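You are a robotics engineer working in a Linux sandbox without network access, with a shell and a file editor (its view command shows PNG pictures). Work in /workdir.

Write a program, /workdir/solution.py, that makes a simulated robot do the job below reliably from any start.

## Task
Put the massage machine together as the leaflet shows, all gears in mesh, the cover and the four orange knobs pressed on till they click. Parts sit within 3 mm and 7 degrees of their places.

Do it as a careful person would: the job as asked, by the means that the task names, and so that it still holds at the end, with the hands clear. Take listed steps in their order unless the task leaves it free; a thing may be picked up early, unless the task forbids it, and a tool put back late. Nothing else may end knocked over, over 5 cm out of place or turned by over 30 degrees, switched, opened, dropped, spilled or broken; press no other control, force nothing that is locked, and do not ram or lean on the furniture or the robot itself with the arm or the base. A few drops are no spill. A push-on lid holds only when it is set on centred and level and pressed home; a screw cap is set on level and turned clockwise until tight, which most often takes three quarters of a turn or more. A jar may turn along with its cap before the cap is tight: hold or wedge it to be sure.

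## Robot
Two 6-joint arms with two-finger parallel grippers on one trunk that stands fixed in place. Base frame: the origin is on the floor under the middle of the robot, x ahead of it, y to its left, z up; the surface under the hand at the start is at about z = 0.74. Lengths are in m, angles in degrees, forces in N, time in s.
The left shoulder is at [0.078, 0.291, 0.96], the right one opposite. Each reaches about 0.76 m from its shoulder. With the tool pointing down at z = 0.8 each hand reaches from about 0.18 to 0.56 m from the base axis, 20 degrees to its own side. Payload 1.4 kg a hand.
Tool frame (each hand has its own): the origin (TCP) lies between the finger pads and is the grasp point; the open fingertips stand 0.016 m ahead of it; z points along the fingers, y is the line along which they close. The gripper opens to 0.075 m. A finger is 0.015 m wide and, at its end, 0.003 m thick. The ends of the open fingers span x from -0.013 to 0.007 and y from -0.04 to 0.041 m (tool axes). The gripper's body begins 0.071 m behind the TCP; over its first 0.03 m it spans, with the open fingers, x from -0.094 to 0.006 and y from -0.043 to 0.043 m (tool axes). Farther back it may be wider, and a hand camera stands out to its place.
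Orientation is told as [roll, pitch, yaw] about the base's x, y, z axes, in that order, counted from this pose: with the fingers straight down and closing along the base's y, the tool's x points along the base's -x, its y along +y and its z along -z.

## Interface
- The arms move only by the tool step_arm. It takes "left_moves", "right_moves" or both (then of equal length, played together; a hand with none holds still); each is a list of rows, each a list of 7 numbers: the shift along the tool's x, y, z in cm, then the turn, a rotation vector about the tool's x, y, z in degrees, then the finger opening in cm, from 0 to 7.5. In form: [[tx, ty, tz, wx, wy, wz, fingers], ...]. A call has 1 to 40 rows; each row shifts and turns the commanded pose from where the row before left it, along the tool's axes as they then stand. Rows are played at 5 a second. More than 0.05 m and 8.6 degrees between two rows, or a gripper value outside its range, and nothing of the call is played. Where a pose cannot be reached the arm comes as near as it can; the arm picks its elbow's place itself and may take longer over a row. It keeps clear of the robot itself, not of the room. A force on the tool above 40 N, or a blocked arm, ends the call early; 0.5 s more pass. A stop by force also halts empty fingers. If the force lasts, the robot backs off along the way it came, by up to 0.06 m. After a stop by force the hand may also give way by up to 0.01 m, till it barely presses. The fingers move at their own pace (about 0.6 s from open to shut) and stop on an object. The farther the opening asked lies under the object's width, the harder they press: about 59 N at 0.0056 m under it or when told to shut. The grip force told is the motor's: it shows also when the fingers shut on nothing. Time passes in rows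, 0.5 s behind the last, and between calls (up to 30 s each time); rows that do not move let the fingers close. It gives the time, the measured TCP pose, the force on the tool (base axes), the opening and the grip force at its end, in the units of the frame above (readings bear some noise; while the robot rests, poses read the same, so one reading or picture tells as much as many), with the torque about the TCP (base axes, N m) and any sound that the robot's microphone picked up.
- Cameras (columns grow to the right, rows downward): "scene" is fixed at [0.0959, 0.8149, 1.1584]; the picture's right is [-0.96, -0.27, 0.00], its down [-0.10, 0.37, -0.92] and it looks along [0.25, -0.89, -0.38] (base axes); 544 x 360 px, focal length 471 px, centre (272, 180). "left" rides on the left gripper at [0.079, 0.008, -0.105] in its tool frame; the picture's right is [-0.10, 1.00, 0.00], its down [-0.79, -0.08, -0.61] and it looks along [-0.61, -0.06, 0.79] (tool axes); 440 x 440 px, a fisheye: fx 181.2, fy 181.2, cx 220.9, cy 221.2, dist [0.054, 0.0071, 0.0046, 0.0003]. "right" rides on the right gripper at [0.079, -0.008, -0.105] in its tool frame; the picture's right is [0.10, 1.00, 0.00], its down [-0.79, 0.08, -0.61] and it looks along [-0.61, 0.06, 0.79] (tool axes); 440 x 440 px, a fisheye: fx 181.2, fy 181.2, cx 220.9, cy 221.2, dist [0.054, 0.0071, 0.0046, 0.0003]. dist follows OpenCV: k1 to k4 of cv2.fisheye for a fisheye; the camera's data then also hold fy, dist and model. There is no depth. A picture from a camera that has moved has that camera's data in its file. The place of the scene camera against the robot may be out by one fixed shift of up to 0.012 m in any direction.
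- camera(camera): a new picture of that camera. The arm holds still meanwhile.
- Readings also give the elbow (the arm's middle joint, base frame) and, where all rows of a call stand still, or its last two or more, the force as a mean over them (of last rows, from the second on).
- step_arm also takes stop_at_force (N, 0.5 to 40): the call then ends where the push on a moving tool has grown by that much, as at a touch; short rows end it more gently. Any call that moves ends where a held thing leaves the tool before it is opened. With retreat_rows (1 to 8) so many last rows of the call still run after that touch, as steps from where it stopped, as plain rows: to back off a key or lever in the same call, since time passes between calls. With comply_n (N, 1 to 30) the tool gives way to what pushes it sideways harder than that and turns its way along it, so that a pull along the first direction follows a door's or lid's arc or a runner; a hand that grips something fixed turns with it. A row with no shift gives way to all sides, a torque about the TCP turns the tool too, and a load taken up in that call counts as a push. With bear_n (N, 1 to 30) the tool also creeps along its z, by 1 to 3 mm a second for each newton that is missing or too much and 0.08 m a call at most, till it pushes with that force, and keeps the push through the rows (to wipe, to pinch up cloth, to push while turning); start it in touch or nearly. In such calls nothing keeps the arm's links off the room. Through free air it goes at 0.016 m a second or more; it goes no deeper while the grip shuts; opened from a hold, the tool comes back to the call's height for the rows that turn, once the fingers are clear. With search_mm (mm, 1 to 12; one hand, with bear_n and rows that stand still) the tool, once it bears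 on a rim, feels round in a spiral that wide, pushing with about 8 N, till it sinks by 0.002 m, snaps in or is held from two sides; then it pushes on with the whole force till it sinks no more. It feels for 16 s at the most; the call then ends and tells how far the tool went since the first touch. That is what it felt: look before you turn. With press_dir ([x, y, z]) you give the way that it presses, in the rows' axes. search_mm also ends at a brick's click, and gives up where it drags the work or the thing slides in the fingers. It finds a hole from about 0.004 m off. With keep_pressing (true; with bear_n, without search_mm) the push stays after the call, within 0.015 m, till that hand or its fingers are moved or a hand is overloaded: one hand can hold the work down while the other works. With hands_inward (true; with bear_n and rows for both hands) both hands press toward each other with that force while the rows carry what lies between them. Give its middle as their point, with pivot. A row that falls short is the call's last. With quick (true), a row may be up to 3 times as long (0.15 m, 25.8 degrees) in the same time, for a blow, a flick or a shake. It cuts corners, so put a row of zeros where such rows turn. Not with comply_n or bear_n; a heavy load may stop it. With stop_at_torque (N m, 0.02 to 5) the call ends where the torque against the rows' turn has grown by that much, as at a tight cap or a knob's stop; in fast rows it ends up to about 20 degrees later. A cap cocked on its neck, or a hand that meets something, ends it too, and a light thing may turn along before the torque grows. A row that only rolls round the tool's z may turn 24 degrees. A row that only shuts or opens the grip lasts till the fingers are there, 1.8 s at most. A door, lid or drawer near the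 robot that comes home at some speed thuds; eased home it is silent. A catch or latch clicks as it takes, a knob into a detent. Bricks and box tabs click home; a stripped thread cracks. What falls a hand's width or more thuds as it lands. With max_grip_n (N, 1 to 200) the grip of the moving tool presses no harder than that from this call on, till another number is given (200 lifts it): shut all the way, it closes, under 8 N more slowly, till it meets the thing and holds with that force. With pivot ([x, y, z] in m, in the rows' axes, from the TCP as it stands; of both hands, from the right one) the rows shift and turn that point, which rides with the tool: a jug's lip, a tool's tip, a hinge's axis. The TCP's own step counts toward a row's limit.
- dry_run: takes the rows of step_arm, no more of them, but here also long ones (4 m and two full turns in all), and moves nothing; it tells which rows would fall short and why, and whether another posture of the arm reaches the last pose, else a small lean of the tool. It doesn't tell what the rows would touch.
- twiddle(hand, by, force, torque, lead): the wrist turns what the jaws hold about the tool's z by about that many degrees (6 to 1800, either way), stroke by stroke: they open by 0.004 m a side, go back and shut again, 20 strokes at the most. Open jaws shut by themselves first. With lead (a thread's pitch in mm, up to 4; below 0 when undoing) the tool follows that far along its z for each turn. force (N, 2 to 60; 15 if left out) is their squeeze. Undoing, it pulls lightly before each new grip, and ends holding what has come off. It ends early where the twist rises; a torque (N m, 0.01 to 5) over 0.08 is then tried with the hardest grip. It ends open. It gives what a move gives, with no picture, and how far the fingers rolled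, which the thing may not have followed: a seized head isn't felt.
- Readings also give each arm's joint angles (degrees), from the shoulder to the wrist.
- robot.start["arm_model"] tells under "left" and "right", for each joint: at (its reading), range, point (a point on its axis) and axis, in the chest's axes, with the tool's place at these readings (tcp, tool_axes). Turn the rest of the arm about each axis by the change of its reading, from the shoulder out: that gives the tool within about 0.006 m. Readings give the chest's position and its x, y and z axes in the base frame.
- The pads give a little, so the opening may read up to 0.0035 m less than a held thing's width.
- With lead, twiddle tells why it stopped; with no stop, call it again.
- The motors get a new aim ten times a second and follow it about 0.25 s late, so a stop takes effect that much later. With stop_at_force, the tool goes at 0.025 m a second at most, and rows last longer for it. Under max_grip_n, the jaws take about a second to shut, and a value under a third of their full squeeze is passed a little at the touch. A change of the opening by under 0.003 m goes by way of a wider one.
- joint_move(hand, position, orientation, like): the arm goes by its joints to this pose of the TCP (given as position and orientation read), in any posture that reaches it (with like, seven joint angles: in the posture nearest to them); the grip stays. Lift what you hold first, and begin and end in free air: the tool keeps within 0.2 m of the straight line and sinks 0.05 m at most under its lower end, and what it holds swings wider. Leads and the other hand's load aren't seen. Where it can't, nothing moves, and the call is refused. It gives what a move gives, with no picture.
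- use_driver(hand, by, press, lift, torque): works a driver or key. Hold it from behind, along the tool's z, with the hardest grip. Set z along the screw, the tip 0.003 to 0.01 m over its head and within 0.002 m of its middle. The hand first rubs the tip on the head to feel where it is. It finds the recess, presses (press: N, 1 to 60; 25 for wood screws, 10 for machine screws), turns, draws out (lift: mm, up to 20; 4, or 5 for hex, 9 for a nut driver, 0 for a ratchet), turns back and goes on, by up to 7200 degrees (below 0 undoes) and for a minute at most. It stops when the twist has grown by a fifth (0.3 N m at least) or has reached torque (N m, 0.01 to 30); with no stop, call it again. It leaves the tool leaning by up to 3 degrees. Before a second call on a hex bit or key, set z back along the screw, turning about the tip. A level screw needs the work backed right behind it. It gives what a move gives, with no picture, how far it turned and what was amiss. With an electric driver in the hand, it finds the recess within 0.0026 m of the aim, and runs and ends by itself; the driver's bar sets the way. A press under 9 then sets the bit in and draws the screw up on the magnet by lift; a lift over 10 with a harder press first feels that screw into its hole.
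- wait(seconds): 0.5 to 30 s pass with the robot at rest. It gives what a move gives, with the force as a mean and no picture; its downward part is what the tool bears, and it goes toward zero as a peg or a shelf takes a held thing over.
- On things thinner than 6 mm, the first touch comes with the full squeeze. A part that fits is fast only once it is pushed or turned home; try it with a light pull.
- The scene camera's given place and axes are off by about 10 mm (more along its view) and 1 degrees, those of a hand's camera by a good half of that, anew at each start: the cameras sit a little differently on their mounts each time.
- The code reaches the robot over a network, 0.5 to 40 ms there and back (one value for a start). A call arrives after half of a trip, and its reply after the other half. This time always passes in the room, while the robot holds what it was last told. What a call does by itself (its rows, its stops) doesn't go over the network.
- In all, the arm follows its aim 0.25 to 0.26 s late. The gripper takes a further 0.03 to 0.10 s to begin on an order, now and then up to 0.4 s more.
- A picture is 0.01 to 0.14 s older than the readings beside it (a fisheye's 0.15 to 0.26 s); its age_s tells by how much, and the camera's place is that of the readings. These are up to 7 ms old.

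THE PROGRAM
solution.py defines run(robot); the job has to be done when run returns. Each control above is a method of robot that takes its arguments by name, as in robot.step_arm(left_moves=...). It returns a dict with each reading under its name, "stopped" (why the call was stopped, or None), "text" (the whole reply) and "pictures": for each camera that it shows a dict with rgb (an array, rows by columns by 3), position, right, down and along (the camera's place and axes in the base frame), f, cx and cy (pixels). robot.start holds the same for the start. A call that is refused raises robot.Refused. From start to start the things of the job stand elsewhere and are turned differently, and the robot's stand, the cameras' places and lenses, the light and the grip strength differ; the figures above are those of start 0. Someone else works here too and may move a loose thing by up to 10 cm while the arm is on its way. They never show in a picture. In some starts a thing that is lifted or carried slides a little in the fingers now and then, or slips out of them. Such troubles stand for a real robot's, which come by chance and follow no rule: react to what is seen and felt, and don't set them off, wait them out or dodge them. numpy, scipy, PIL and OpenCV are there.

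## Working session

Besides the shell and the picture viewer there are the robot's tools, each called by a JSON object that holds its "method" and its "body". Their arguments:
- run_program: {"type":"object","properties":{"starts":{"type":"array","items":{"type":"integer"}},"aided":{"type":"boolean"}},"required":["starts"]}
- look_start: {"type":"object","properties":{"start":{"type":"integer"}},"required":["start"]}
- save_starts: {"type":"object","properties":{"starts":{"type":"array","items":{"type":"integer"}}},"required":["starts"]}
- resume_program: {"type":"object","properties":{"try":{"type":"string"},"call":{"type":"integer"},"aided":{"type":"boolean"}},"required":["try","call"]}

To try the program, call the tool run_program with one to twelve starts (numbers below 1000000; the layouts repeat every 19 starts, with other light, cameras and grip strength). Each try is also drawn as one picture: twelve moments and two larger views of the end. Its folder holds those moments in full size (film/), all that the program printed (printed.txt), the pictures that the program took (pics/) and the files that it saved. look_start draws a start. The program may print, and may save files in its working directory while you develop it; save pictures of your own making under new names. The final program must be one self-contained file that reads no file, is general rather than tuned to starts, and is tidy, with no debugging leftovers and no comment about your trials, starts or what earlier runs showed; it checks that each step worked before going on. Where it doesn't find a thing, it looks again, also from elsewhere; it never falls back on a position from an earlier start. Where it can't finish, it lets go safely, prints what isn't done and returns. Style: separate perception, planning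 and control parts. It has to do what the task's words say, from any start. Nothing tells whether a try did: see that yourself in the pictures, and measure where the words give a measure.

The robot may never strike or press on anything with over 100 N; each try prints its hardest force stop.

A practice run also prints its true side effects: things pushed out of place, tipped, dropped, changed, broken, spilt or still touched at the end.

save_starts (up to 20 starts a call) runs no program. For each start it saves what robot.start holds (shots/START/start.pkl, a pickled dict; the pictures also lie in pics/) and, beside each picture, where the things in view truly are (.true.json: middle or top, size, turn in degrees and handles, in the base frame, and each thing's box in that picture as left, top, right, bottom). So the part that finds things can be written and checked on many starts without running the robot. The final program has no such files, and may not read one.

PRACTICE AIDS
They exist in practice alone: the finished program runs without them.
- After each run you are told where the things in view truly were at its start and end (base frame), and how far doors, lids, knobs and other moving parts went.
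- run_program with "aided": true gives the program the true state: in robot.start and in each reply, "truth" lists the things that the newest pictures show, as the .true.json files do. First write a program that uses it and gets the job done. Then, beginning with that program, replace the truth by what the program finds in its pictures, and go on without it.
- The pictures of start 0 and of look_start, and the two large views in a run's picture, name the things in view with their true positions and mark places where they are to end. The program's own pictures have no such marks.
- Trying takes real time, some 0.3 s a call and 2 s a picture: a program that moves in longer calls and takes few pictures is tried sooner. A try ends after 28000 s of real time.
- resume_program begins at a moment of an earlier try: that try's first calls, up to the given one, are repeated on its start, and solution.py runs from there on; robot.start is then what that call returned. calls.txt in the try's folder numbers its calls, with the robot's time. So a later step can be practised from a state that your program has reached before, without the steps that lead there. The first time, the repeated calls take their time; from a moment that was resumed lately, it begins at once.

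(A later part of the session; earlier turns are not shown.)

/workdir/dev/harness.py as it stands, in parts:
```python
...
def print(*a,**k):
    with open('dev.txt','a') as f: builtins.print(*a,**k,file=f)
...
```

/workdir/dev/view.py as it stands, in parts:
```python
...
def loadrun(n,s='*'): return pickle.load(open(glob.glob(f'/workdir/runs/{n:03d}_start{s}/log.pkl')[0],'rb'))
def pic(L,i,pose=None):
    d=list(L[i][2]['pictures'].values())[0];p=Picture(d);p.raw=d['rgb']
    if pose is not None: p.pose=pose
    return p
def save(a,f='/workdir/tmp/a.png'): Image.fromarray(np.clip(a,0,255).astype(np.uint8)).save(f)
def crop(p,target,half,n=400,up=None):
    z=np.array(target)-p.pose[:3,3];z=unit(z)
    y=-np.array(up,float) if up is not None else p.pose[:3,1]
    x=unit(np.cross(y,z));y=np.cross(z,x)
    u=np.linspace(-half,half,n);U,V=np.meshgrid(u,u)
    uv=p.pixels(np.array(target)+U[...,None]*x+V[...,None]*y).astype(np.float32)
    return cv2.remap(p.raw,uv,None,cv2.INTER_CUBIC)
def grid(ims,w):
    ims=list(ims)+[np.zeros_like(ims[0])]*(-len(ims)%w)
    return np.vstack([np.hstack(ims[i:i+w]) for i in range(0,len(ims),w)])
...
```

```bash
cd /workdir; cat src/30_shapes.py src/40_calibration.py src/60_control.py
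```

```text
# ----------------------------------------------------------------------------
# Perception: the shapes of the fingers and of the machine's parts
# ----------------------------------------------------------------------------
FINGER = np.array([(5.5, 0, 16), (5.5, 2.85, 16), (4.7, 7.1, -6.3), (6.4, 14.3, -29.3), (6.9, 23.2, -52.3),
                   (6.9, 26, -62), (-20, 26, -62), (-60, 2.5, -62), (-51.8, 2.46, -35.3),
                   (-22.7, 0.33, -3.3), (-5.9, 0, 16)])
MOTOR_SEAT = (-15.2, 28.05)
BATTERY_SEAT = (0.0, -43.05)


def nominal_mount(hand):
    along = unit(np.array([-0.61, -0.0612 * SIDE[hand], 0.79]))
    right = np.array([-0.1 * SIDE[hand], 0.995, 0])
    right = unit(right - along * (right @ along))
    return pose(np.c_[right, np.cross(along, right), along], (79, 8 * SIDE[hand], -105.2))


def gripper_outlines(opening):
    """Polygons in the tool's axes that cover the gripper in its own camera's picture."""
    outlines = [np.array([(7, -44, -60), (7, 44, -60), (-12, 50, -110), (-12, 34, -200),
                          (-12, -34, -200), (-12, -50, -110)], float)]
    for s in (1, -1):
        finger = (FINGER + (0, opening / 2, 0)) * (1, s, 1)
        outlines += [finger, np.vstack([finger[:6], (6.9, s * (opening / 2 + 1), -62)])]
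    return outlines


def fingers_shape(opening):
    edges = (((5.5, 3.15, 14), (4.7, 7.1, -6.3), 7), ((4.7, 7.6, -8.3), (6.4, 14.3, -29.3), 8),
             ((6.4, 14.3, -29.3), (6.9, 23.2, -52.3), 10), ((5.5, 0.5, 16), (5.5, 1.1, 16), 3),
             ((-4.9, 0, 16), (3.5, 0, 16), 3), ((-22.7, 0.33, -3.3), (-6.9, 0, 15), 8),
             ((-51.8, 2.46, -35.3), (-22.7, 0.33, -3.3), 10))
    points, tangents, kinds = join([line(a, b, n, LIGHT) for a, b, n in edges])
    points = points + (0, opening / 2, 0)
    both = join([(points, tangents, kinds), (points * (1, -1, 1), tangents * (-1, 1, -1), kinds)])
    return lambda eye: both


def seen_over_rim(points, eye):
    at_rim = points + (50 - points[:, 2:]) / (eye[2] - points[:, 2:]) * (eye - points)
    return (np.abs(at_rim[:, 0]) < 105) & (np.abs(at_rim[:, 1]) < 70)


def housing_shape():
    outer, inner = rounded(110, 75, 14.5, 50, COOL), rounded(107.5, 72.5, 12, 50, DARK)
    foot = rounded(108.4, 73.4, 14.5, 0, COOL, 6.5)
    fittings = [arc(MOTOR_SEAT, 18.1, 17.8, 36, RIDGE),
                line((-40, -28, 8), (-38.25, 12, 8), 12, VALLEY), line((39.9, -28, 8), (36.3, 18, 8), 14, VALLEY),
                line((34.3, 20.7, 8), (8, 29.2, 8), 10, VALLEY)]
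    for s in (1, -1):
        fittings += [line((s * 28.1, -32, 18), (s * 28.1, -54.1, 18), 10, RIDGE),
                     line((s * 14, -30, 18), (s * 26, -30, 18), 6, RIDGE),
                     line((s * 14, -56.1, 18), (s * 26, -56.1, 18), 6, RIDGE)]
    fittings = join(fittings)

    def shape(eye):
        return join([only(outer, facing(outer, eye) < -0.02), inner, only(foot, facing(foot, eye) > 0.05),
                     only(fittings, seen_over_rim(fittings[0], eye))])
    return shape
# ----------------------------------------------------------------------------
# Perception: where the hands truly are, learnt from pictures of the housing
# ----------------------------------------------------------------------------
class Calibration:
    """Kalman filter over both arms' reading errors and the housing's place on the table."""

    OFFSET, BASE, MOUNT, SAG, PLAY, DRIFT = (slice(6 * i, 6 * i + 6) for i in range(6))
    ARM_SPREAD = np.r_[[0.05] * 6, [10] * 3, [0.02] * 3, [0.3] * 3, [0.01] * 3,
                       1e-6, 0.002, 0.002, 0.01, 0.01, 1e-6, [0.001] * 6, [0.5] * 3, [0.003] * 3]
    ARM = {"left": slice(0, 36), "right": slice(36, 72)}
    HOUSING = slice(72, 75)

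    def __init__(self):
        self.state = np.zeros(75)
        self.doubt = np.diag(np.r_[self.ARM_SPREAD, self.ARM_SPREAD, 1, 1, 1] ** 2)
        self.mounts = {hand: nominal_mount(hand) for hand in SIDE}

    @property
    def housing(self):
        return flat(*self.state[self.HOUSING])

    def set_housing(self, place, spread=(50, 50, 0.3)):
        self.state[self.HOUSING] = place[0, 3], place[1, 3], yaw_of(place)
        self.doubt[self.HOUSING, :] = self.doubt[:, self.HOUSING] = 0
        self.loosen_housing(spread)

    def loosen_housing(self, spread):
        self.doubt[self.HOUSING, self.HOUSING] += np.diag(np.square(spread))

    def travelled(self, hand, distance):
        """What a picture told about the small unexplained error fades as the arm moves on."""
        keep = np.exp(-(distance + 5) / 80)
        drift = np.arange(72)[self.ARM[hand]][self.DRIFT]
        self.state[drift] *= keep
        self.doubt[drift, :] *= keep
        self.doubt[:, drift] *= keep
        self.doubt[drift, drift] += (1 - keep ** 2) * self.ARM_SPREAD[self.DRIFT] ** 2

    def tool(self, hand, q, play=0.0, state=None):
        """True tool pose for read joint angles; `play` tells on which side each joint's slack lies."""
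        x = (self.state if state is None else state)[self.ARM[hand]]
        bent = q + x[self.OFFSET] + x[self.SAG] * gravity_torques(links(hand, q)) + x[self.PLAY] * play
        shoulder = shift(60, 300 * SIDE[hand], 900)
        return shoulder @ nudge(x[self.BASE]) @ inv(shoulder) @ forward(hand, bent) @ nudge(x[self.DRIFT])

    def mount(self, hand, state=None):
        x = (self.state if state is None else state)[self.ARM[hand]]
        return nudge(x[self.MOUNT]) @ self.mounts[hand]

    def camera(self, hand, q, play, state=None):
        return self.tool(hand, q, play, state) @ self.mount(hand, state)

    def joints(self, hand, tool):
        """Readings at which the tool truly has this pose, or None."""
        offset = self.state[self.ARM[hand]][self.OFFSET]
        aim = tool
        for _ in range(4):
            q = inverse(hand, aim)
            if q is None:
                return None
            q = q - offset
            aim = aim @ inv(self.tool(hand, q)) @ tool
        return q

    def _view(self, hand, q, play, state):
        """The housing's pose in the camera's axes, and its derivative by the state."""
        def seen(x):
            return inv(self.camera(hand, q, play, x)) @ flat(*x[self.HOUSING])

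        here, jacobian = seen(state), np.zeros((6, 75))
        for i in np.r_[self.ARM[hand], self.HOUSING]:
            jacobian[:, i] = change(here, seen(state + 1e-5 * (np.arange(75) == i))) / 1e-5
        return here, jacobian

    def expect(self, hand, q, play):
        seen, jacobian = self._view(hand, q, play, self.state)
        return seen, jacobian @ self.doubt @ jacobian.T

    def learn(self, hand, q, play, fit):
        state = self.state
        for _ in range(5):
            seen, jacobian = self._view(hand, q, play, state)
            doubt = np.linalg.solve(np.eye(75) + self.doubt @ jacobian.T @ fit.info @ jacobian, self.doubt)
            miss = change(seen, fit.seen) + jacobian @ (state - self.state)
            before, state = state, self.state + doubt @ jacobian.T @ (fit.pull + fit.info @ miss)
            if np.abs(jacobian @ (state - before) * (1, 1, 1, 200, 200, 200)).max() < 3:
                break
        self.state, self.doubt = state, (doubt + doubt.T) / 2


def find_mount(picture, hand, opening):
    """The camera's place on the gripper, from the outline of the fingers."""
    prior = inv(nominal_mount(hand))
    along = nominal_mount(hand)[:3, 2]
    guesses = [prior @ pose(at=along * d + aside) for d in (-12, -6, 0, 6, 12)
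               for aside in ((0, 0, 0), (0, 5, 0), (0, -5, 0), (4, 0, 3), (-4, 0, -3))]
    fit = best_fit(picture, guesses, fingers_shape(opening), [6] * 3 + [0.006] * 3, prior=prior)
    return inv(fit.seen), fit.score


def box_places(picture, z, count):
    """Places at which the picture shows a rectangle of the housing's size at this height."""
    cell, found = 4.0, []
    grid = np.stack(np.meshgrid(*[np.arange(-130, 131) * cell] * 2), -1)
    for yaw in np.radians(np.arange(-90, 90, 6)):
        points = np.concatenate([grid @ rot_z(yaw)[:2, :2].T + (420, -60), np.full(grid.shape[:2] + (1,), z)], -1)
        pixels = picture.pixels(points)
        shown = cv2.erode(picture.shows(pixels).astype(np.uint8), np.ones((3, 3)))
        image = np.log(np.maximum(picture.sample(pixels), 0) + 15)
        dx, dy = (np.linalg.norm(cv2.Sobel(image, cv2.CV_32F, *d), axis=-1) for d in ((1, 0), (0, 1)))
        ends = cv2.dilate(cv2.blur(np.clip(dx - 2 * dy, 0, 0.6) * shown, (1, 29)), np.ones((1, 7)))
        sides = cv2.dilate(cv2.blur(np.clip(dy - 2 * dx, 0, 0.6) * shown, (47, 1)), np.ones((7, 1)))
        score = sum(np.sqrt(np.abs(np.roll(ends, s * 27, 1))) + np.sqrt(np.abs(np.roll(sides, s * 18, 0)))
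                    for s in (1, -1))
        for r, c in np.argwhere((score == cv2.dilate(score, np.ones((15, 15)))) & (score > 0.8)):
            found.append((score[r, c], *points[r, c, :2], yaw))
    places = []
    for _, x, y, yaw in sorted(found, reverse=True):
        if len(places) < count and all(np.hypot(x - a, y - b) > 20 or abs(wrap(yaw - c, np.pi)) > 0.15
                                       for a, b, c in places):
            places.append((x, y, yaw))
    return places
# ----------------------------------------------------------------------------
# Control: moving the soft arms to true poses
# ----------------------------------------------------------------------------
STICTION = np.radians([0.3, 1.15, 0.7, 0.8, 0.6, 0.5])  # how far each joint trails its command
SLACK = np.radians([0.15, 0.08, 0.08, 0.08, 0.08, 0.08])


class Trouble(Exception):
    """A step did not go as planned."""


class Arm:
    def __init__(self, rig, hand):
        self.rig, self.hand = rig, hand
        self.aim = self.reading()
        self.q = inverse(hand, self.aim)
        self.play = np.zeros(6)
        self.asked_opening = 75.0
        self.told_mounts = []

    def _value(self, name):
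        return self.rig.reply[f"{self.hand}_{name}"]

    def reading(self):
        turn = Rotation.from_euler("xyz", self._value("orientation"), degrees=True).as_matrix()
        return pose(turn @ DOWN, np.array(self._value("position")) * 1000)

    @property
    def opening(self):
        return self._value("grip_width") * 1000

    @property
    def force(self):
        return np.array(self.rig.reply.get(f"{self.hand}_mean force", self._value("wrist_force")))

    @property
    def tool(self):
        return self.rig.calibration.tool(self.hand, self.q, self.play)

    def update(self, reading):
        q = inverse(self.hand, reading)
        if q is None:
            return
        way = np.linalg.norm(change(forward(self.hand, self.q), reading) * (1, 1, 1, 150, 150, 150))
        if way > 0.6:
            self.rig.calibration.travelled(self.hand, way)
            self.play = np.clip(self.play + (q - self.q) / SLACK, -1, 1)
        self.q = q

    def joints(self, tool):
        q = self.rig.calibration.joints(self.hand, tool)
        if joint_room(q) < 0:
            raise Trouble(f"the {self.hand} hand cannot reach there")
        return q

    def run(self, path, **options):
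        """Plays joint poses, one a row. Returns why it was stopped early, or None."""
        for first in range(0, len(path), 40):
            rows = []
            for q in path[first:first + 40]:
                target = forward(self.hand, q)
                step = change(self.aim, target)
                rows.append([*(step[:3] / 10).tolist(), *np.degrees(step[3:]).tolist(), self.asked_opening / 10])
                self.aim = target
            reply = self.rig.call("step_arm", **{f"{self.hand}_moves": rows}, **options)
            short = "out of reach" in reply["text"]
            if short or reply["stopped"]:
                self.aim = self.reading()
                if "commanded pose is now the measured one" not in reply["text"]:
                    self.rig.call("joint_move", hand=self.hand, position=self._value("position"),
                                  orientation=self._value("orientation"))
                return reply["stopped"] or "out of reach"
        return None

    @property
    def aimed(self):
        return inverse(self.hand, self.aim)

    def spaced(self, stations, step=40.0):
        """Rows along straight lines in joint space, easing in and out."""
        stations = [self.aimed] + list(stations)
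        dense = np.vstack([np.linspace(a, b, 8, endpoint=False) for a, b in zip(stations, stations[1:])]
                          + [stations[-1]])
        tools = [forward(self.hand, q) for q in dense]
        moves = np.array([change(a, b) for a, b in zip(tools, tools[1:])])
        rows = np.r_[0, np.cumsum(np.maximum(np.linalg.norm(moves[:, :3], axis=1) / step,
                                             np.linalg.norm(moves[:, 3:], axis=1) / (7.5 * DEG)) + 1e-9)]
        count = int(np.ceil(rows[-1])) + (rows[-1] > 1)
        pace = np.ones(count)
        pace[[0, -1]] = 0.5
        marks = np.cumsum(pace) / pace.sum() * rows[-1]
        return list(np.stack([np.interp(marks, rows, column) for column in dense.T], 1))

    def shaken(self, q):
        """Rows that rock the joints free of their friction and come to rest at q."""
        swing = 2.5 * STICTION * (1, -1, 1, 1, 1, 1)
        return [q + swing * (1 - 0.12 * k) * (-1) ** k for k in range(6)] + [q]

    def move(self, *tools, step=40.0, settle=False, hold=0):
        stations = [self.joints(tool) for tool in tools]
        path = self.spaced(stations, step)
        stop = self.run(path + (self.shaken(path[-1]) if settle else []) + [path[-1]] * hold)
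        if stop:
            raise Trouble(f"the {self.hand} hand was stopped: {stop}")

    def straight(self, tool, step=25.0, **options):
        start = self.rig.calibration.tool(self.hand, self.aimed)
        self.move(*[between(start, tool, u) for u in (0.25, 0.5, 0.75, 1)], step=step, **options)

    def grip(self, opening, **options):
        self.asked_opening = float(np.clip(opening, 0, 75))
        self.run([self.aimed] * 2, **options)

    def picture(self):
        picture = Picture(self.rig.call("camera", camera=self.hand)["pictures"][self.hand])
        self.told_mounts.append(change(nominal_mount(self.hand), inv(self.reading()) @ picture.told))
        self.update(picture.told @ inv(nominal_mount(self.hand) @ nudge(np.mean(self.told_mounts, 0))))
        calibration = self.rig.calibration
        picture.pose = calibration.camera(self.hand, self.q, self.play)
        picture.hide([apply(inv(calibration.mount(self.hand)), o) for o in gripper_outlines(self.opening)])
        return picture


class Rig:
    """The robot with its latest readings."""

    def __init__(self, robot):
        self.robot, self.reply = robot, robot.start
        self.calibration = Calibration()
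        self.arms = {hand: Arm(self, hand) for hand in SIDE}

    def call(self, name, **arguments):
        reply = getattr(self.robot, name)(**arguments)
        if "left_position" in reply:
            self.reply = reply
            for arm in self.arms.values():
                arm.update(arm.reading())
        return reply
```

```bash
cd /workdir; cat dev/harness.py dev/x2.py dev/view.py build.sh; cat dev/x3.py
```

```text
import pickle, os, time, traceback
np.set_printoptions(precision=2,suppress=True,linewidth=200)
import builtins
def print(*a,**k):
    with open('dev.txt','a') as f: builtins.print(*a,**k,file=f)
class Logged:
    def __init__(s,robot): s._r=robot; s.start=robot.start; s.Refused=robot.Refused; s.log=[('start',{},robot.start)]; s.notes=[]
    def __getattr__(s,name):
        def f(**k):
            r=getattr(s._r,name)(**k); s.log.append((name,k,r)); return r
        return f
    def note(s,**k): s.notes.append(dict(k,call=len(s.log)-1))
    def save(s): pickle.dump((s.log,s.notes),open('log.pkl','wb'))
def truth(rig,word):
    return [(np.array(t['centre'])*1e3,np.radians(t['yaw'])) for t in rig.robot.start['truth'] if word in t['name']]
def look_housing(arm,passes=NARROW,shape=None,show=False):
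    cal=arm.rig.calibration;p=arm.picture()
    seen,cov=cal.expect(arm.hand,arm.q,arm.play)
    p.balance(p.project(apply(seen,[(x,y,5) for x in range(-80,81,8) for y in range(-50,51,8)])))
    f=fit_edges(p,seen,shape or housing_shape(),cov*4,passes)
    if show: print(arm.hand,'housing',round(f.score,2),f.count,change(seen,f.seen)*[1,1,1,57.3,57.3,57.3])
    if f.score>.4: cal.learn(arm.hand,arm.q,arm.play,f)
    p.pose=cal.camera(arm.hand,arm.q,arm.play)
    arm.rig.robot.note(kind='housing',hand=arm.hand,q=arm.q,play=arm.play,fit=f.__dict__,pose=p.pose,tool=arm.tool)
    return p,f
def park(arm): arm.move(tool_pose((250,400*SIDE[arm.hand],950)))
def quick_cal(rig,n=5):
    cal=rig.calibration;rng=np.random.default_rng(0)
    for h in SIDE:
        cal.mounts[h],sc=find_mount(Picture(rig.robot.start['pictures'][h]),h,75)
    c,a=truth(rig,'housing')[0];cal.set_housing(flat(c[0],c[1],a),(.5,.5,.01))
    park(rig.arms['right'])
    for h in SIDE:
        arm=rig.arms[h];k=0
        while k<n:
            at=c+[rng.uniform(0,80),rng.uniform(-70,70),0];at[2]=rng.uniform(850,900)
            M=tool_pose(at,np.radians(rng.uniform(-60,60)-35*SIDE[h]),np.radians(rng.uniform(0,15)))
            if joint_room(cal.joints(h,M))<.1: continue
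            arm.move(M,hold=2)
            if k==0:
                p=arm.picture();seen,cov=cal.expect(h,arm.q,arm.play)
                F=[fit_edges(p,inv(p.pose)@flat(x,y,a+wrap(b-a,np.pi)),housing_shape(),[30,30,30,.1,.1,.1],((12,6),)+WIDE) for x,y,b in box_places(p,790,8)]
                f=max(F,key=lambda f:f.score*min(f.count,200));print('first',f.score);cal.learn(h,arm.q,arm.play,f)
            else: look_housing(arm,((12,6),)+WIDE if k<3 else WIDE,show=True)
            k+=1
        park(arm)
def run(robot):
    robot=Logged(robot);rig=Rig(robot)
    try: experiment(rig)
    finally: robot.save()
def wide(arm,p):
    cal=arm.rig.calibration
    F=[fit_edges(p,inv(p.pose)@flat(x,y,a+k),housing_shape(),[30,30,30,.1,.1,.1],WIDEST) for x,y,a in box_places(p,790,10) for k in (0,np.pi)]
    if not F: return None
    f=max(F,key=lambda f:f.share(least=200)+f.share(RIDGE,VALLEY));print('wide',arm.hand,round(f.score,2),f.count,round(f.share(RIDGE,VALLEY),2))
    return f if f.share(least=200)>.5 and f.share(RIDGE,VALLEY)>.35 else None
def look(arm,tag='housing'):
    cal=arm.rig.calibration;p=arm.picture();f=None
    if arm.rig.known:
        seen,cov=cal.expect(arm.hand,arm.q,arm.play)
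        p.balance(p.project(apply(seen,[(x,y,5) for x in range(-80,81,8) for y in range(-50,51,8)])))
        f=fit_edges(p,seen,housing_shape(),cov*4,WIDEST)
        print(arm.hand,'housing',round(f.score,2),f.count,round(f.share(RIDGE,VALLEY),2),change(seen,f.seen)*[1,1,1,57.3,57.3,57.3])
        if f.share(least=150)<.55: f=None
    if f is None and tag=='housing': f=wide(arm,p)
    if f is not None:
        if not arm.rig.known: cal.set_housing(p.pose@f.seen);arm.rig.known=True
        cal.learn(arm.hand,arm.q,arm.play,f)
    p.pose=cal.camera(arm.hand,arm.q,arm.play)
    arm.rig.robot.note(kind=tag,hand=arm.hand,q=arm.q,play=arm.play,fit=f and f.__dict__,pose=p.pose,tool=arm.tool,opening=arm.opening)
    return p,f
def near(arm,at,yaw,lean):
    s=SIDE[arm.hand];sh=np.array([60,300*s]);at=np.array(at,float)
    for _ in range(40):
        d=at[:2]-sh;M=tool_pose(at,np.arctan2(d[1],d[0])+s*yaw*DEG,lean*DEG)
        if joint_room(arm.rig.calibration.joints(arm.hand,M))>.1: return M
        at[:2]-=10*unit(d)
def survey(rig):
    cal=rig.calibration;rig.known=False
    for h in SIDE:
        cal.mounts[h],sc=find_mount(Picture(rig.robot.start['pictures'][h]),h,75)
    for h in SIDE: look(rig.arms[h])
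    park(rig.arms['right'])
    for h in SIDE:
        arm=rig.arms[h];s=SIDE[h]
        for dx,dy,z,yaw,lean in ((40,50,930,20,0),(-20,170,890,-25,0),(60,330,900,-20,15),(130,170,890,15,25),(110,0,880,35,20),(10,-40,860,-30,5)):
            H=cal.housing[:3,3] if rig.known else (400,0,0)
            arm.move(near(arm,(H[0]+dx,H[1]+s*dy,z),yaw,lean),hold=1);look(arm)
        park(arm)
    rig.robot.note(kind='cal',cal=dict(cal.__dict__))
def experiment(rig):
    survey(rig)
import sys;sys.path.insert(0,'/workdir/dev')
from lib import *
import pickle,glob
from PIL import Image
np.set_printoptions(precision=2,suppress=True,linewidth=200)
def loadrun(n,s='*'): return pickle.load(open(glob.glob(f'/workdir/runs/{n:03d}_start{s}/log.pkl')[0],'rb'))
def pic(L,i,pose=None):
    d=list(L[i][2]['pictures'].values())[0];p=Picture(d);p.raw=d['rgb']
    if pose is not None: p.pose=pose
    return p
def save(a,f='/workdir/tmp/a.png'): Image.fromarray(np.clip(a,0,255).astype(np.uint8)).save(f)
def crop(p,target,half,n=400,up=None):
    z=np.array(target)-p.pose[:3,3];z=unit(z)
    y=-np.array(up,float) if up is not None else p.pose[:3,1]
    x=unit(np.cross(y,z));y=np.cross(z,x)
    u=np.linspace(-half,half,n);U,V=np.meshgrid(u,u)
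    uv=p.pixels(np.array(target)+U[...,None]*x+V[...,None]*y).astype(np.float32)
    return cv2.remap(p.raw,uv,None,cv2.INTER_CUBIC)
def grid(ims,w):
    ims=list(ims)+[np.zeros_like(ims[0])]*(-len(ims)%w)
    return np.vstack([np.hstack(ims[i:i+w]) for i in range(0,len(ims),w)])
def zoom(p,c,half,n=400,curves=(),gain=1.3,label=None):
    "raw pixel crop around pixel c with curves (camera-frame points) drawn"
    k=n/(2*half);A=np.array([[k,0,n/2-k*c[0]],[0,k,n/2-k*c[1]]])
    im=np.clip(cv2.warpAffine(p.raw,A,(n,n),flags=cv2.INTER_CUBIC)*float(gain),0,255).astype(np.uint8)
    for X,col in zip(curves,[(0,255,0),(255,0,255),(0,255,255),(255,255,0)]*9):
        for u in p.project(X)*k+A[:,2]:
            if np.all(np.abs(u)<5000): cv2.circle(im,tuple(np.rint(u*16).astype(int)),12,col,-1,cv2.LINE_AA,4)
    if label: cv2.putText(im,str(label),(3,14),0,.45,(255,255,0),1,cv2.LINE_AA)
    return im
#!/bin/bash
# ./build.sh [experiment.py]: concatenates src/*.py (plus dev harness and experiment) into solution.py
cd /workdir
python - "$@" <<'P'
import glob,sys
parts=[open(f).read().rstrip('\n') for f in sorted(glob.glob('src/*.py'))]
lib='\n\n\n'.join(parts)+'\n'
open('dev/lib.py','w').write(lib)
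extra=[open(f).read() for f in (['dev/harness.py']+sys.argv[1:] if sys.argv[1:] else [])]
open('solution.py','w').write('\n\n'.join([lib]+extra))
P
def wide(arm,p):
    cal=arm.rig.calibration
    F=[fit_edges(p,inv(p.pose)@flat(x,y,a+k),housing_shape(),[30,30,30,.1,.1,.1],WIDEST) for x,y,a in box_places(p,790,10) for k in (0,np.pi)]
    if not F: return None
    f=max(F,key=lambda f:f.share(least=200)+f.share(RIDGE,VALLEY));print('wide',arm.hand,round(f.score,2),f.count,round(f.share(RIDGE,VALLEY),2))
    return f if f.share(least=200)>.5 and f.share(RIDGE,VALLEY)>.35 else None
def look(arm,tag='housing'):
    cal=arm.rig.calibration;p=arm.picture();f=None
    if arm.rig.known:
        seen,cov=cal.expect(arm.hand,arm.q,arm.play)
        p.balance(p.project(apply(seen,[(x,y,5) for x in range(-80,81,8) for y in range(-50,51,8)])))
        f=fit_edges(p,seen,housing_shape(),cov*4,WIDEST)
        print(arm.hand,'housing',round(f.score,2),f.count,round(f.share(RIDGE,VALLEY),2),change(seen,f.seen)*[1,1,1,57.3,57.3,57.3])
        if f.share(least=150)<.55: f=None
    if f is None and tag=='housing': f=wide(arm,p)
    if f is not None:
        if not arm.rig.known: cal.set_housing(p.pose@f.seen);arm.rig.known=True
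        cal.learn(arm.hand,arm.q,arm.play,f)
    p.pose=cal.camera(arm.hand,arm.q,arm.play)
    arm.rig.robot.note(kind=tag,hand=arm.hand,q=arm.q,play=arm.play,fit=f and f.__dict__,pose=p.pose,tool=arm.tool,opening=arm.opening)
    return p,f
def near(arm,at,yaw,lean):
    s=SIDE[arm.hand];sh=np.array([60,300*s]);at=np.array(at,float)
    for _ in range(40):
        d=at[:2]-sh;M=tool_pose(at,np.arctan2(d[1],d[0])+s*yaw*DEG,lean*DEG)
        if joint_room(arm.rig.calibration.joints(arm.hand,M))>.1: return M
        at[:2]-=10*unit(d)
def survey(rig):
    cal=rig.calibration;rig.known=False
    for h in SIDE:
        cal.mounts[h],sc=find_mount(Picture(rig.robot.start['pictures'][h]),h,75)
    for h in SIDE: look(rig.arms[h])
    park(rig.arms['right'])
    for h in SIDE:
        arm=rig.arms[h];s=SIDE[h]
        for dx,dy,z,yaw,lean in ((40,50,930,20,0),(-20,170,890,-25,0),(60,330,900,-20,15),(130,170,890,15,25),(110,0,880,35,20),(10,-40,860,-30,5)):
            H=cal.housing[:3,3] if rig.known else (400,0,0)
            arm.move(near(arm,(H[0]+dx,H[1]+s*dy,z),yaw,lean),hold=1);look(arm)
        park(arm)
    rig.robot.note(kind='cal',cal=dict(cal.__dict__))
def spheres(h,q):
    L=links(h,q);M=L[-1]
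    P=apply(M,[(0,0,8),(-8,0,-10),(-20,0,-35),(-30,0,-80),(-65,0,-80),(-44,0,-130),(-44,0,-170),(87,0,-115),(40,0,-125)]);r=[25,32,40,52,52,45,45,22,25]
    A=np.linspace(L[2][:3,3],L[3][:3,3],6);B=np.linspace(L[1][:3,3],L[2][:3,3],5)
    return np.vstack([P,A,B]),np.r_[r,[50]*11]
def show(rig,a,b,dirs,centre,size):
    cal=rig.calibration;rng=np.random.default_rng(1);s=SIDE[a.hand]
    A=pose(rot_z(-s*70*DEG)@rot_y(-75*DEG)@DOWN,(400,20*s,1010))
    for name,u in dirs:
        best=None
        for _ in range(6000):
            qa=a.joints(A)+rng.normal(0,1,6)*[.05,.05,.05,.3,.3,.5]
            if joint_room(qa)<.1: continue
            Ma=forward(a.hand,qa);P=apply(Ma,centre);d=rng.uniform(60,130)+(size>50)*60
            U=Ma[:3,:3]@unit(np.array(u,float))
            v=unit(np.array([rng.uniform(-.5,.5),rng.uniform(-.5,-.2),1]))
            R=Rotation.align_vectors([-U],[v])[0].as_matrix();R=Rotation.from_rotvec(U*rng.uniform(-3.14,3.14)).as_matrix()@R
            qb=inverse(b.hand,pose(R,P+U*d)@inv(cal.mount(b.hand)))
            if joint_room(qb)<.15 or abs(qb[4])>1.1: continue
            (Pa,ra),(Pb,rb)=spheres(a.hand,qa),spheres(b.hand,qb);Pa=np.vstack([Pa,P]);ra=np.r_[ra,size]
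            gap=(np.linalg.norm(Pa[:,None]-Pb,axis=-1)-ra[:,None]-rb).min()
            if gap<12 or (Pb[:,2]-rb).min()<830 or (Pa[:,2]-ra).min()<850 or (Pb[:9,0]-rb[:9]).min()<170 or (Pb[:,0]+rb).max()>560: continue
            if best is None or d<best[0]: best=(d,qa,qb)
        if best is None: print('no view',name);continue
        d,qa,qb=best
        try:
            Mb=cal.joints(b.hand,forward(b.hand,qb));back=Mb+[SIDE[b.hand]*.45,0,0,0,0,0]
            a.move(forward(a.hand,qa));r=b.run(b.spaced([back,Mb])+[Mb]*2)
            p=b.picture();rig.robot.note(kind='show',name=name,pose=p.pose,tool=a.tool,opening=a.opening);print(name,round(d),len(rig.robot.log)-1,r)
            b.run(b.spaced([back]))
        except Trouble as e: print(e)

def experiment(rig):
    cal=rig.calibration;survey(rig);rng=np.random.default_rng(3)
    H=cal.housing;off=H[:3,3]-truth(rig,'housing')[0][0];off[2]=0
    def place(word,h): 
        c,yaw=sorted(truth(rig,word),key=lambda t:np.hypot(t[0][0]-380,t[0][1]-250*SIDE[h]))[0];return c+off,yaw
    a=rig.arms['left']
    for word in ('motor','idler','drive','disc','knob','housing','battery','cover'):
        if word=='battery': park(a);a=rig.arms['right']
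        h=a.hand;c,yaw=place(word,h);az=np.arctan2(c[1]-300*SIDE[h],c[0]-60);k=0
        for t in range(400):
            g=az+rng.uniform(-1.6,1.6);lean=[0,0,0,20,20,35,35,35][k]*DEG
            d=rng.uniform(0,80) if k<3 else rng.uniform(-25,10)
            z={'housing':75,'drive':65,'motor':62,'cover':75}.get(word,55)+(k==0)*40
            M=tool_pose((c[0]+d*np.cos(g),c[1]+d*np.sin(g),TABLE+z),g,lean)
            C=apply(M,[(87,0,-115),(0,0,16),(-94,0,-70)]);Ch=apply(inv(H),C)
            if joint_room(cal.joints(h,M))<.1 or C[0,0]<230 or C[1,0]>530 or C[2,0]>590 or np.any((np.abs(Ch[:,0])<155)&(np.abs(Ch[:,1])<120)&(Ch[:,2]<[85,60,70])&(word!='housing')): continue
            up=a.tool.copy();up[2,3]=max(up[2,3],860);M2=M.copy();M2[2,3]=860
            try:
                a.move(up,M2,M,hold=2);look(a,'view '+word);rig.robot.notes[-1]['at']=(c,yaw)
            except Trouble as e: print(e)
            k+=1
            if k==8: break
        up=a.tool.copy();up[2,3]=870;a.move(up)
    park(a)
    for word,h,z,w,centre,size in (('motor','left',30,40,(0,0,28),25),('cover','right',12,50,(0,0,22),60)):
        a=rig.arms[h];b=rig.arms['left' if h=='right' else 'right'];c,yaw=place(word,h);az=np.arctan2(c[1]-300*SIDE[h],c[0]-60)
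        g=az+wrap(yaw+np.pi/2-az,np.pi) if word=='cover' else az
        G=tool_pose((c[0],c[1],TABLE+z+16),g)
        try:
            a.asked_opening=w;a.move(shift(z=90)@G,shift(z=35)@G,settle=True);look(a,'pre '+word)
            a.straight(shift(z=1)@G,step=15,settle=True);a.grip(0);look(a,'shut '+word);print('width',a.opening)
            a.straight(shift(z=130)@G,hold=2);look(a,'held '+word)
            if word=='motor': show(rig,a,b,[(word+' under',(0,0,1)),(word+' oblique',(1,0,.8)),(word+' side',(1,0,0.2))],centre,size);park(b)
            else:
                for lean,zz in ((0,1060),(25,1060),(50,1030)):
                    a.move(shift(z=160)@G,tool_pose((360,-130,zz),80*DEG,lean*DEG),hold=2)
                    b.move(tool_pose((380,130,990),-90*DEG,75*DEG),hold=2);p=b.picture();rig.robot.note(kind='show',name='cover',pose=p.pose,tool=a.tool)
                park(b)
            a.move(shift(z=160)@G);a.straight(shift(z=15)@G,settle=True);a.straight(shift(z=-8)@G,step=8,hold=2)
            a.grip(w);a.straight(shift(z=110)@G);park(a)
        except Trouble as e: print(e)
```

```bash
cd /workdir; ls tmp; cat tmp/c1.py tmp/c2.py tmp/c3.py tmp/c4.py; cat tmp/l.py
```

```text
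a.png
a1.py
a2.py
b.png
c1.pkl
c1.py
c2.pkl
c2.py
c3.py
c4.py
f1.py
f2.py
h1.pkl
h1.py
h2.py
h3.pkl
h3.py
h4.py
h5.pkl
h5.py
k.py
l.py
p1.py
sc0.png
sc1.png
sc2.png
t1.py
v.py
v2.py
v3.py
import sys;sys.path.insert(0,'dev')
from view import *
D=[]
for r,s in [(10,s) for s in range(10)]+[(11,s) for s in range(10,19)]+[(12,1),(12,10)]:
    L,N=loadrun(r,s);cal=[n for n in N if n['kind']=='cal'][0]['cal']
    D.append((r,s,cal,[n for n in N if n.get('fit') and (n['kind']=='housing' or 'view' in n['kind'])]))
pickle.dump(D,open('tmp/c1.pkl','wb'))
S=np.array([np.r_[d[2]['state'][:36]] for d in D]+[d[2]['state'][36:72] for d in D])
for nm,sl in zip('off base mount sag play drift'.split(),range(6)):
    k=np.array([57.3]*6) if sl in(0,3,4) else np.array([1,1,1,57.3,57.3,57.3])
    print(nm,'L',S[:21,6*sl:6*sl+6].mean(0)*k,'R',S[21:,6*sl:6*sl+6].mean(0)*k,'sd',S[:,6*sl:6*sl+6].std(0)*k)
import sys;sys.path.insert(0,'dev')
from view import *
D=pickle.load(open('tmp/c1.pkl','rb'))
G=dict(off=6,base=6,mount=6,sag=6,play=6,ln=5,gain=6,cam=3,hz=1,link=15,sin=6,cos=6)
IX={};j=0
for k,n in G.items(): IX[k]=slice(j,j+n);j+=n
NP=j
def cam(h,q,play,x,mount):
    g=lambda k:x[IX[k]];ln=g('ln');lk=g('link').reshape(5,3)
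    t=q+g('off')+g('sag')*gravity_torques(links(h,q))+g('play')*play+g('gain')*q+g('sin')*np.sin(q)+g('cos')*(np.cos(q)-1)
    sh=shift(60,300*SIDE[h],900)
    M=sh@nudge(g('base'))@inv(sh)@pose(rot_z(t[0]),(60,300*SIDE[h],960))@nudge(np.r_[0,0,0,lk[0]])@pose(rot_y(t[1]),(20+ln[4],0,0))@nudge(np.r_[0,0,0,lk[1]])@pose(rot_y(t[2]),(0,0,264+ln[0]))@nudge(np.r_[0,0,0,lk[2]])@pose(rot_y(t[3]),(245+ln[1],0,60))@nudge(np.r_[0,0,0,lk[3]])@pose(rot_x(t[4]),(0,0,-74-ln[2]))@nudge(np.r_[0,0,0,lk[4]])@pose(rot_z(t[5]))@pose(DOWN,DOWN@(WRIST_TO_TCP+[0,0,ln[3]]))
    return M@nudge(g('mount'))@mount
R=[]
for r,s,cal,V in D:
    hx=cal['state'][72:75];rows=[]
    for n in V:
        h=n['hand'];x=np.zeros(NP);x[:30]=cal['state'][36*(h=='right'):][:30];f=n['fit']
        def seen(x,hx):
            S=inv(cam(h,n['q'],n['play'],x,cal['mounts'][h]))@flat(*hx);S=S.copy();S[:3,3]*=1+x[IX['cam']][0];return S@shift(z=x[IX['hz']][0])
        S=seen(x,hx);J=np.array([change(S,seen(x+1e-5*e,hx))/1e-5 for e in np.eye(NP)]).T;Jh=np.array([change(S,seen(x,hx+1e-5*e))/1e-5 for e in np.eye(3)]).T
        Jd=J[:,IX['mount']];Cm=np.linalg.inv(f['info']+1e-9*np.eye(6))
        y=change(S,f['seen'])+Cm@f['pull']+J@x
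        rows.append((h,J,Jh,y,Cm,Jd))
    R.append(rows)
pickle.dump((R,IX,NP),open('tmp/c2.pkl','wb'))
import numpy as np,pickle
from scipy.linalg import block_diag
np.set_printoptions(precision=3,suppress=True,linewidth=200)
R,IX,NP=pickle.load(open('tmp/c2.pkl','rb'))
R=R[:19]+R[19:]
def build(rows):
    J=np.vstack([r[1] for r in rows]);Jl=np.vstack([r[1]*(r[0]=='left') for r in rows]);Jr=J-Jl
    return J,Jl,Jr,np.vstack([r[2] for r in rows]),np.concatenate([r[3] for r in rows]),block_diag(*[r[4] for r in rows]),block_diag(*[r[5][:,:3]@r[5][:,:3].T for r in rows]),block_diag(*[r[5][:,3:]@r[5][:,3:].T for r in rows])
B=[build(r) for r in R]
U=np.ones(NP)
for k in IX:
    if k in('off','sag','play','gain','link','sin','cos'): U[IX[k]]=np.pi/180
U[IX['base']][3:]=U[IX['mount']][3:]=np.pi/180;U[IX['cam']]=.01
name=[f'{k}{i}' for k in IX for i in range(IX[k].stop-IX[k].start)]
def vec(d):
    v=np.zeros(NP)
    for k,x in d.items(): v[IX[k]]=x
    return v
own=vec(dict(off=[1,1,1,2.5,2.5,2.5],base=[5,5,5,.5,.5,.3],mount=[.3]*3+[.55]*3,sag=[0,.03,.03,.2,.1,0],play=.03))
sh=vec(dict(off=0,base=[0]*6,mount=[1]*3+[.2]*3,sag=[0,1,1,3,3,3],play=.5))
def run(own,sh,nz,both=None):
    A=np.diag(1/(sh*U+1e-9)**2);b=np.zeros(NP);c=0
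    for J,Jl,Jr,Jh,y,Cm,Dt,Dr in B:
        v=(own*U)**2;C=(Jl*v)@Jl.T+(Jr*v)@Jr.T+(Jh*[2500,2500,.1])@Jh.T+Cm*nz[0]**2+Dt*nz[1]**2+Dr*(nz[2]*np.pi/180)**2
        if both is not None: C+=(J*(both*U)**2)@J.T
        Lc=np.linalg.cholesky(C);Z=np.linalg.solve(Lc,np.c_[J,y]);A+=Z[:,:-1].T@Z[:,:-1];b+=Z[:,:-1].T@Z[:,-1];c+=Z[:,-1]@Z[:,-1]+2*np.log(np.diag(Lc)).sum()
    s=1/np.sqrt(np.diag(A));As=A*s[:,None]*s;x=s*np.linalg.solve(As,b*s)
    return .5*(c-b@x+np.linalg.slogdet(As)[1]-2*np.log(s).sum()+2*np.log(sh*U+1e-9).sum()),x/U,s*np.sqrt(np.diag(np.linalg.inv(As)))/U
def opt_noise(own,sh,nz):
    nz=list(nz);best=run(own,sh,nz)[0]
    for _ in range(3):
        for i in range(3):
            for f in (.7,1.4):
                n2=list(nz);n2[i]*=f;c=run(own,sh,n2)[0]
                if c<best: best,nz=c,n2
    return nz,best
def rep(x,sd): print('   ',{name[i]:f'{x[i]:.2f}±{sd[i]:.2f}' for i in range(NP) if sd[i]>1e-5 and abs(x[i])>2*sd[i]})
if __name__=='__main__':
    nz,c=opt_noise(own,sh,[1,.4,.12]);print(nz,c);rep(*run(own,sh,nz)[1:])
    for k,v in dict(base=[10]*3+[2]*3,off=2,ln=5,gain=3,cam=1,hz=3,link=1).items():
        s2=sh.copy();s2[IX[k]]=v;c2,x,sd=run(own,s2,nz);print('shared',k,round(c2-c,1));rep(x,sd)
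        o2=own.copy();o2[IX[k]]=np.array(v)/4;print('own',k,round(run(o2,sh,nz)[0]-c,1))
import sys;sys.path.insert(0,'tmp')
from c3 import *
big=vec(dict(off=2,base=[10]*3+[2]*3,mount=[3]*3+[.5]*3,sag=1,play=.3,ln=5,gain=3,cam=1,hz=3,link=1,sin=2,cos=2))
sh=vec(dict(play=.3));both=np.zeros(NP);nz=[1,.5,.05];best=run(own,sh,nz,both)[0]
for it in range(9):
    o=[]
    for i in range(NP):
        if sh[i]==0: s2=sh.copy();s2[i]=big[i];o.append((run(own,s2,nz,both)[0]-best,i))
    o.sort();print([(name[i],round(c,1)) for c,i in o[:5]])
    if o[0][0]<-2: sh[o[0][1]]=big[o[0][1]];best+=o[0][0]
    if it%3==2:
      for _ in range(2):
        for v in (own,both,nz):
            for i in range(len(v)):
                for t in ([v[i]*.6,v[i]*1.6,0] if v[i] else [big[i]/4,big[i]/15]):
                    old=v[i];v[i]=t;c=run(own,sh,nz,both)[0]
                    if c<best-(2 if old==0 else -1 if t==0 else .1): best=c
                    else: v[i]=old
      print(best,nz);rep(*run(own,sh,nz,both)[1:]);print('own',{name[i]:round(float(own[i]),3) for i in range(NP) if own[i]});print('both',{name[i]:round(float(both[i]),3) for i in range(NP) if both[i]})
import json,glob,pickle
for s in range(19):
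    th={}
    for c in ['scene','left','right']:
        d=json.load(open(f'shots/{s}/pics/000_{c}.true.json'))
        for t in d['things']:
            th[(t['name'],tuple(t['centre']))]=t
    st=pickle.load(open(f'shots/{s}/start.pkl','rb'))
    print('start',s,st['left_position'],st['right_position'],st['pictures']['scene']['position'],st['chest position'])
    print('   '+'; '.join(f"{k[0].split()[-1] if 'gear' not in k[0] else k[0].replace(' gear','').replace('gear ','')} {k[1][0]:.3f},{k[1][1]:.3f},{t['yaw']:.0f}"+(f" z{t['foot_top_z'][0]} {t['size']}" if 'housing' in k[0] else '') +(' TILT' if t['tilt']>1 and 'leaf' not in k[0] else '') for k,t in sorted(th.items())))
```

View /workdir/start0/pics/000_scene.png

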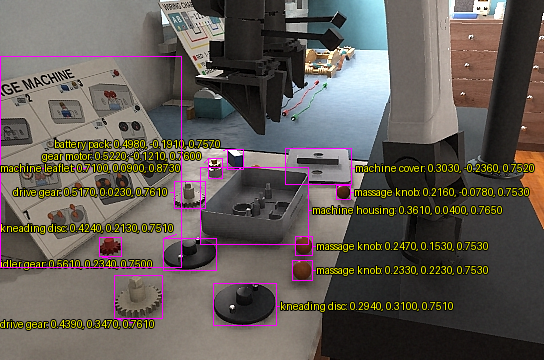

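```bash
cd /workdir; sed -i 's/for t in (\[v\[i\]\*.6,v\[i\]\*1.6,0\] if v\[i\]/for t in ([v[i]*.6,v[i]*1.6]+([] if v is nz else [0]) if v[i]/' tmp/c4.py; (OMP_NUM_THREADS=1 OPENBLAS_NUM_THREADS=1 nohup python -u tmp/c4.py > tmp/c4.out 2>&1 &); cat dev/trk.py | sed -n 1,138p | grep -n "def bundle" -A45 | head -70; python - <<'E'
import sys;sys.path.insert(0,'dev')
from view import *
L,N=loadrun(12,1)
print([(n['kind'],n['call'],n.get('fit') is not None) for n in N])
ims=[]
for n in N:
    if n['kind'] in('view motor','view idler','view drive'):
        p=pic(L,n['call'],n['pose']);c=n['at'][0]
        ims.append(crop(p,c,45,200,up=(0,0,1)))
save(grid(ims,8)*1.3)
E
```

```text
81:def bundle(views,build,P,keys,its=4,prior=None,reg=.01,S=2,sig=.7,verbose=True,inner=6):
82-    "views: dict(im,M,arg[,M0,key]); build(P,arg,eye)->X,T,kind,visible. keys may hold f,cx,cy (shared lens changes)"
83-    ids={}
84-    for i,v in enumerate(views): ids.setdefault(v.setdefault('key',('v',i)),len(ids))
85-    nk=len(keys);N=nk+6*len(ids);eps=np.array([1e-2]*3+[1e-4]*3)
86-    def pr(v,P,M,idx):
87-        c=v['im'].c;u=c.pc(ap(M,build(P,v['arg'],v['eye'])[0][idx]))
88-        m=u-[c.cx,c.cy];r2=(m**2).sum(1)[:,None]/200**2
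89-        return u+m*(P.get('df',0)+P.get('dk',0)*r2)/100+[P.get('dcx',0),P.get('dcy',0)]
90-    for it in range(its):
91-        for v in views:
92-            M=v['M'];c=v['im'].c;v['eye']=inv(M)[:3,3];X,Tn,k,vis=build(P,v['arg'],v['eye']);idx=np.where(vis)[0]
93-            uv=pr(v,P,M,idx);q=np.clip(np.rint(uv).astype(int),0,439);g=v['im'].ok[q[:,1],q[:,0]];idx=idx[g];uv=uv[g]
94-            t=c.pc(ap(M,X[idx]+.1*Tn[idx]))-c.pc(ap(M,X[idx]));n=t[:,::-1]*[1,-1]/np.linalg.norm(t,axis=1)[:,None]
95-            off,w=cands(v['im'],uv,n,k[idx],S)
96-            J=np.stack([((pr(v,{**P,a:P[a]+.01},M,idx)-uv)*n).sum(1)/.01 for a in keys]+[((pr(v,P,M@ex(d),idx)-uv)*n).sum(1)/e for d,e in zip(np.diag(eps),eps)],1)
97-            v['lin']=(J,off,w,np.r_[np.arange(nk),nk+6*ids[v['key']]+np.arange(6)]);v['idx']=idx
98-        x=np.zeros(N)
99-        for _ in range(inner):
100-            A=np.diag(np.r_[np.full(nk,reg),np.full(N-nk,1e-6)]);b=np.zeros(N);seen=set()
101-            for v in views:
102-                J,off,w,ix=v['lin'];e=off-(J@x[ix])[:,None];p=w*np.exp(-.5*(e/sig)**2);W=p.sum(1)+1e-9;eb=(p*e).sum(1)/W;W=W/(W+.3)
103-                v['sc']=p.max(1).mean();v['eb']=eb;v['W']=W
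104-                A[np.ix_(ix,ix)]+=(J.T*W)@J;b[ix]+=(J.T*W)@eb
105-                if prior is not None and v['key'] not in seen:
106-                    seen.add(v['key']);l=1/np.array(prior)**2;j=ix[nk:];A[j,j]+=l;b[j]-=l*(lg(inv(v['M0'])@v['M'])+x[j])
107-            x+=np.linalg.solve(A,b)
108-        for k,d in zip(keys,x): P[k]+=d
109-        for v in views: v['M']=v['M']@ex(x[v['lin'][3][nk:]])
110-    if verbose: print('score',np.round(np.percentile([v['sc'] for v in views],[10,50,90]),2),{k:round(float(P[k]),2) for k in keys})
111-    return P
112-
113-def finger_mask(c,mount,w,grow=2):
114-    m=np.zeros((440,440),np.uint8);M=inv(mount)
115-    O=np.array([(5.5,0,16),(5.5,2.85,16),(4.7,7.1,-6.3),(6.4,14.3,-29.3),(6.9,23.2,-52.3),(6.9,26,-62),(-20,26,-62),(-60,2.5,-62),(-51.8,2.46,-35.3),(-22.7,.33,-3.3),(-5.9,0,16)])
116-    def fill(P):
117-        P=np.vstack([a+np.linspace(0,1,6)[:-1,None]*(b-a) for a,b in zip(P,np.roll(P,-1,0))])
118-        cv2.fillPoly(m,[np.rint(c.pc(ap(M,P))*16).astype(np.int32)],1,shift=4)
119-    for s in (1,-1):
120-        Q=(O+[0,w/2,0])*[1,s,1];fill(Q);fill(np.vstack([Q[:6],[(6.9,s*(w/2+1),-62)]]))
121-    fill(np.array([(7,-44,-60),(7,44,-60),(-12,50,-110),(-12,34,-200),(-12,-34,-200),(-12,-50,-110)]))
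122-    return cv2.dilate(m,cv2.getStructuringElement(cv2.MORPH_ELLIPSE,(2*grow+1,)*2))>0
123-def finger_model(w):
124-    out=[]
125-    for s in (1,-1):
126-        f=lambda x,y,z:(x,s*(y+w/2),z)
[('housing', 1, True), ('housing', 2, True), ('housing', 5, True), ('housing', 7, True), ('housing', 9, True), ('housing', 11, False), ('housing', 13, True), ('housing', 15, True), ('housing', 18, True), ('housing', 20, True), ('housing', 22, True), ('housing', 24, False), ('housing', 26, True), ('housing', 28, True), ('cal', 29, False), ('view motor', 31, False), ('view motor', 33, False), ('view motor', 35, False), ('view motor', 37, True), ('view motor', 39, False), ('view motor', 41, False), ('view motor', 43, False), ('view motor', 45, False), ('view disc', 50, True), ('view disc', 52, False), ('view disc', 54, True), ('view disc', 56, False), ('view disc', 58, False), ('view disc', 60, False), ('view disc', 62, False), ('view disc', 64, False), ('view knob', 67, True), ('view knob', 69, True), ('view knob', 71, True), ('view knob', 73, True), ('view knob', 75, True), ('view knob', 77, False), ('view knob', 79, False), ('view knob', 81, False), ('view housing', 84, True), ('view housing', 86, True), ('view housing', 88, True), ('view housing', 90, True), ('view housing', 92, True), ('view housing', 94, True), ('view housing', 96, True), ('view cover', 101, False), ('view cover', 103, True), ('view cover', 105, False), ('view cover', 107, True), ('view cover', 109, False), ('view cover', 111, True), ('view cover', 113, True), ('view cover', 115, True), ('pre motor', 119, True), ('shut motor', 122, False), ('held motor', 124, True), ('show', 127, False), ('show', 131, False), ('show', 135, False), ('pre cover', 145, False), ('shut cover', 148, False), ('held cover', 150, False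)]
```

View /workdir/tmp/a.png

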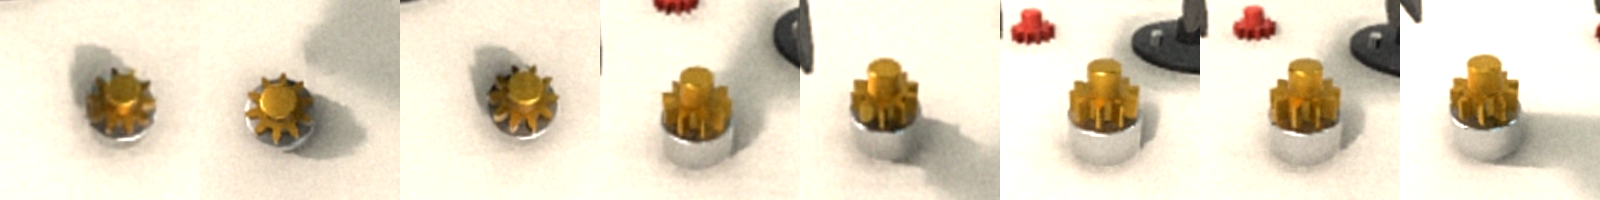

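```bash
cd /workdir; python - <<'E'
import sys;sys.path.insert(0,'dev')
from view import *
L,N=loadrun(12,10)
import collections
print(collections.Counter(n['kind'] for n in N))
ims=[]
for w,h in (('idler',28),('drive',45),('disc',55),('knob',24),('battery',42)):
  k=[n for n in N if n['kind']=='view '+w]
  for n in k:
        p=pic(L,n['call'],n['pose']);c=n['at'][0]
        ims.append(crop(p,c,h*1.2,200,up=(0,0,1)))
  ims+=[ims[0]*0]*(-len(ims)%8)
save(grid(ims,8)*1.3)
ims=[]
for s in (1,10):
  L,N=loadrun(12,s)
  for n in N:
    if n['kind'] in('show','shut motor','held motor','held cover'): ims.append(pic(L,n['call']).raw)
save(cv2.resize(grid(ims,5),None,fx=.8,fy=.8,interpolation=cv2.INTER_AREA)*1.3,'tmp/b.png')
E
```

```text
Counter({'housing': 14, 'view idler': 8, 'view disc': 8, 'view housing': 8, 'view cover': 8, 'view knob': 7, 'cal': 1, 'pre cover': 1, 'shut cover': 1, 'held cover': 1})
```

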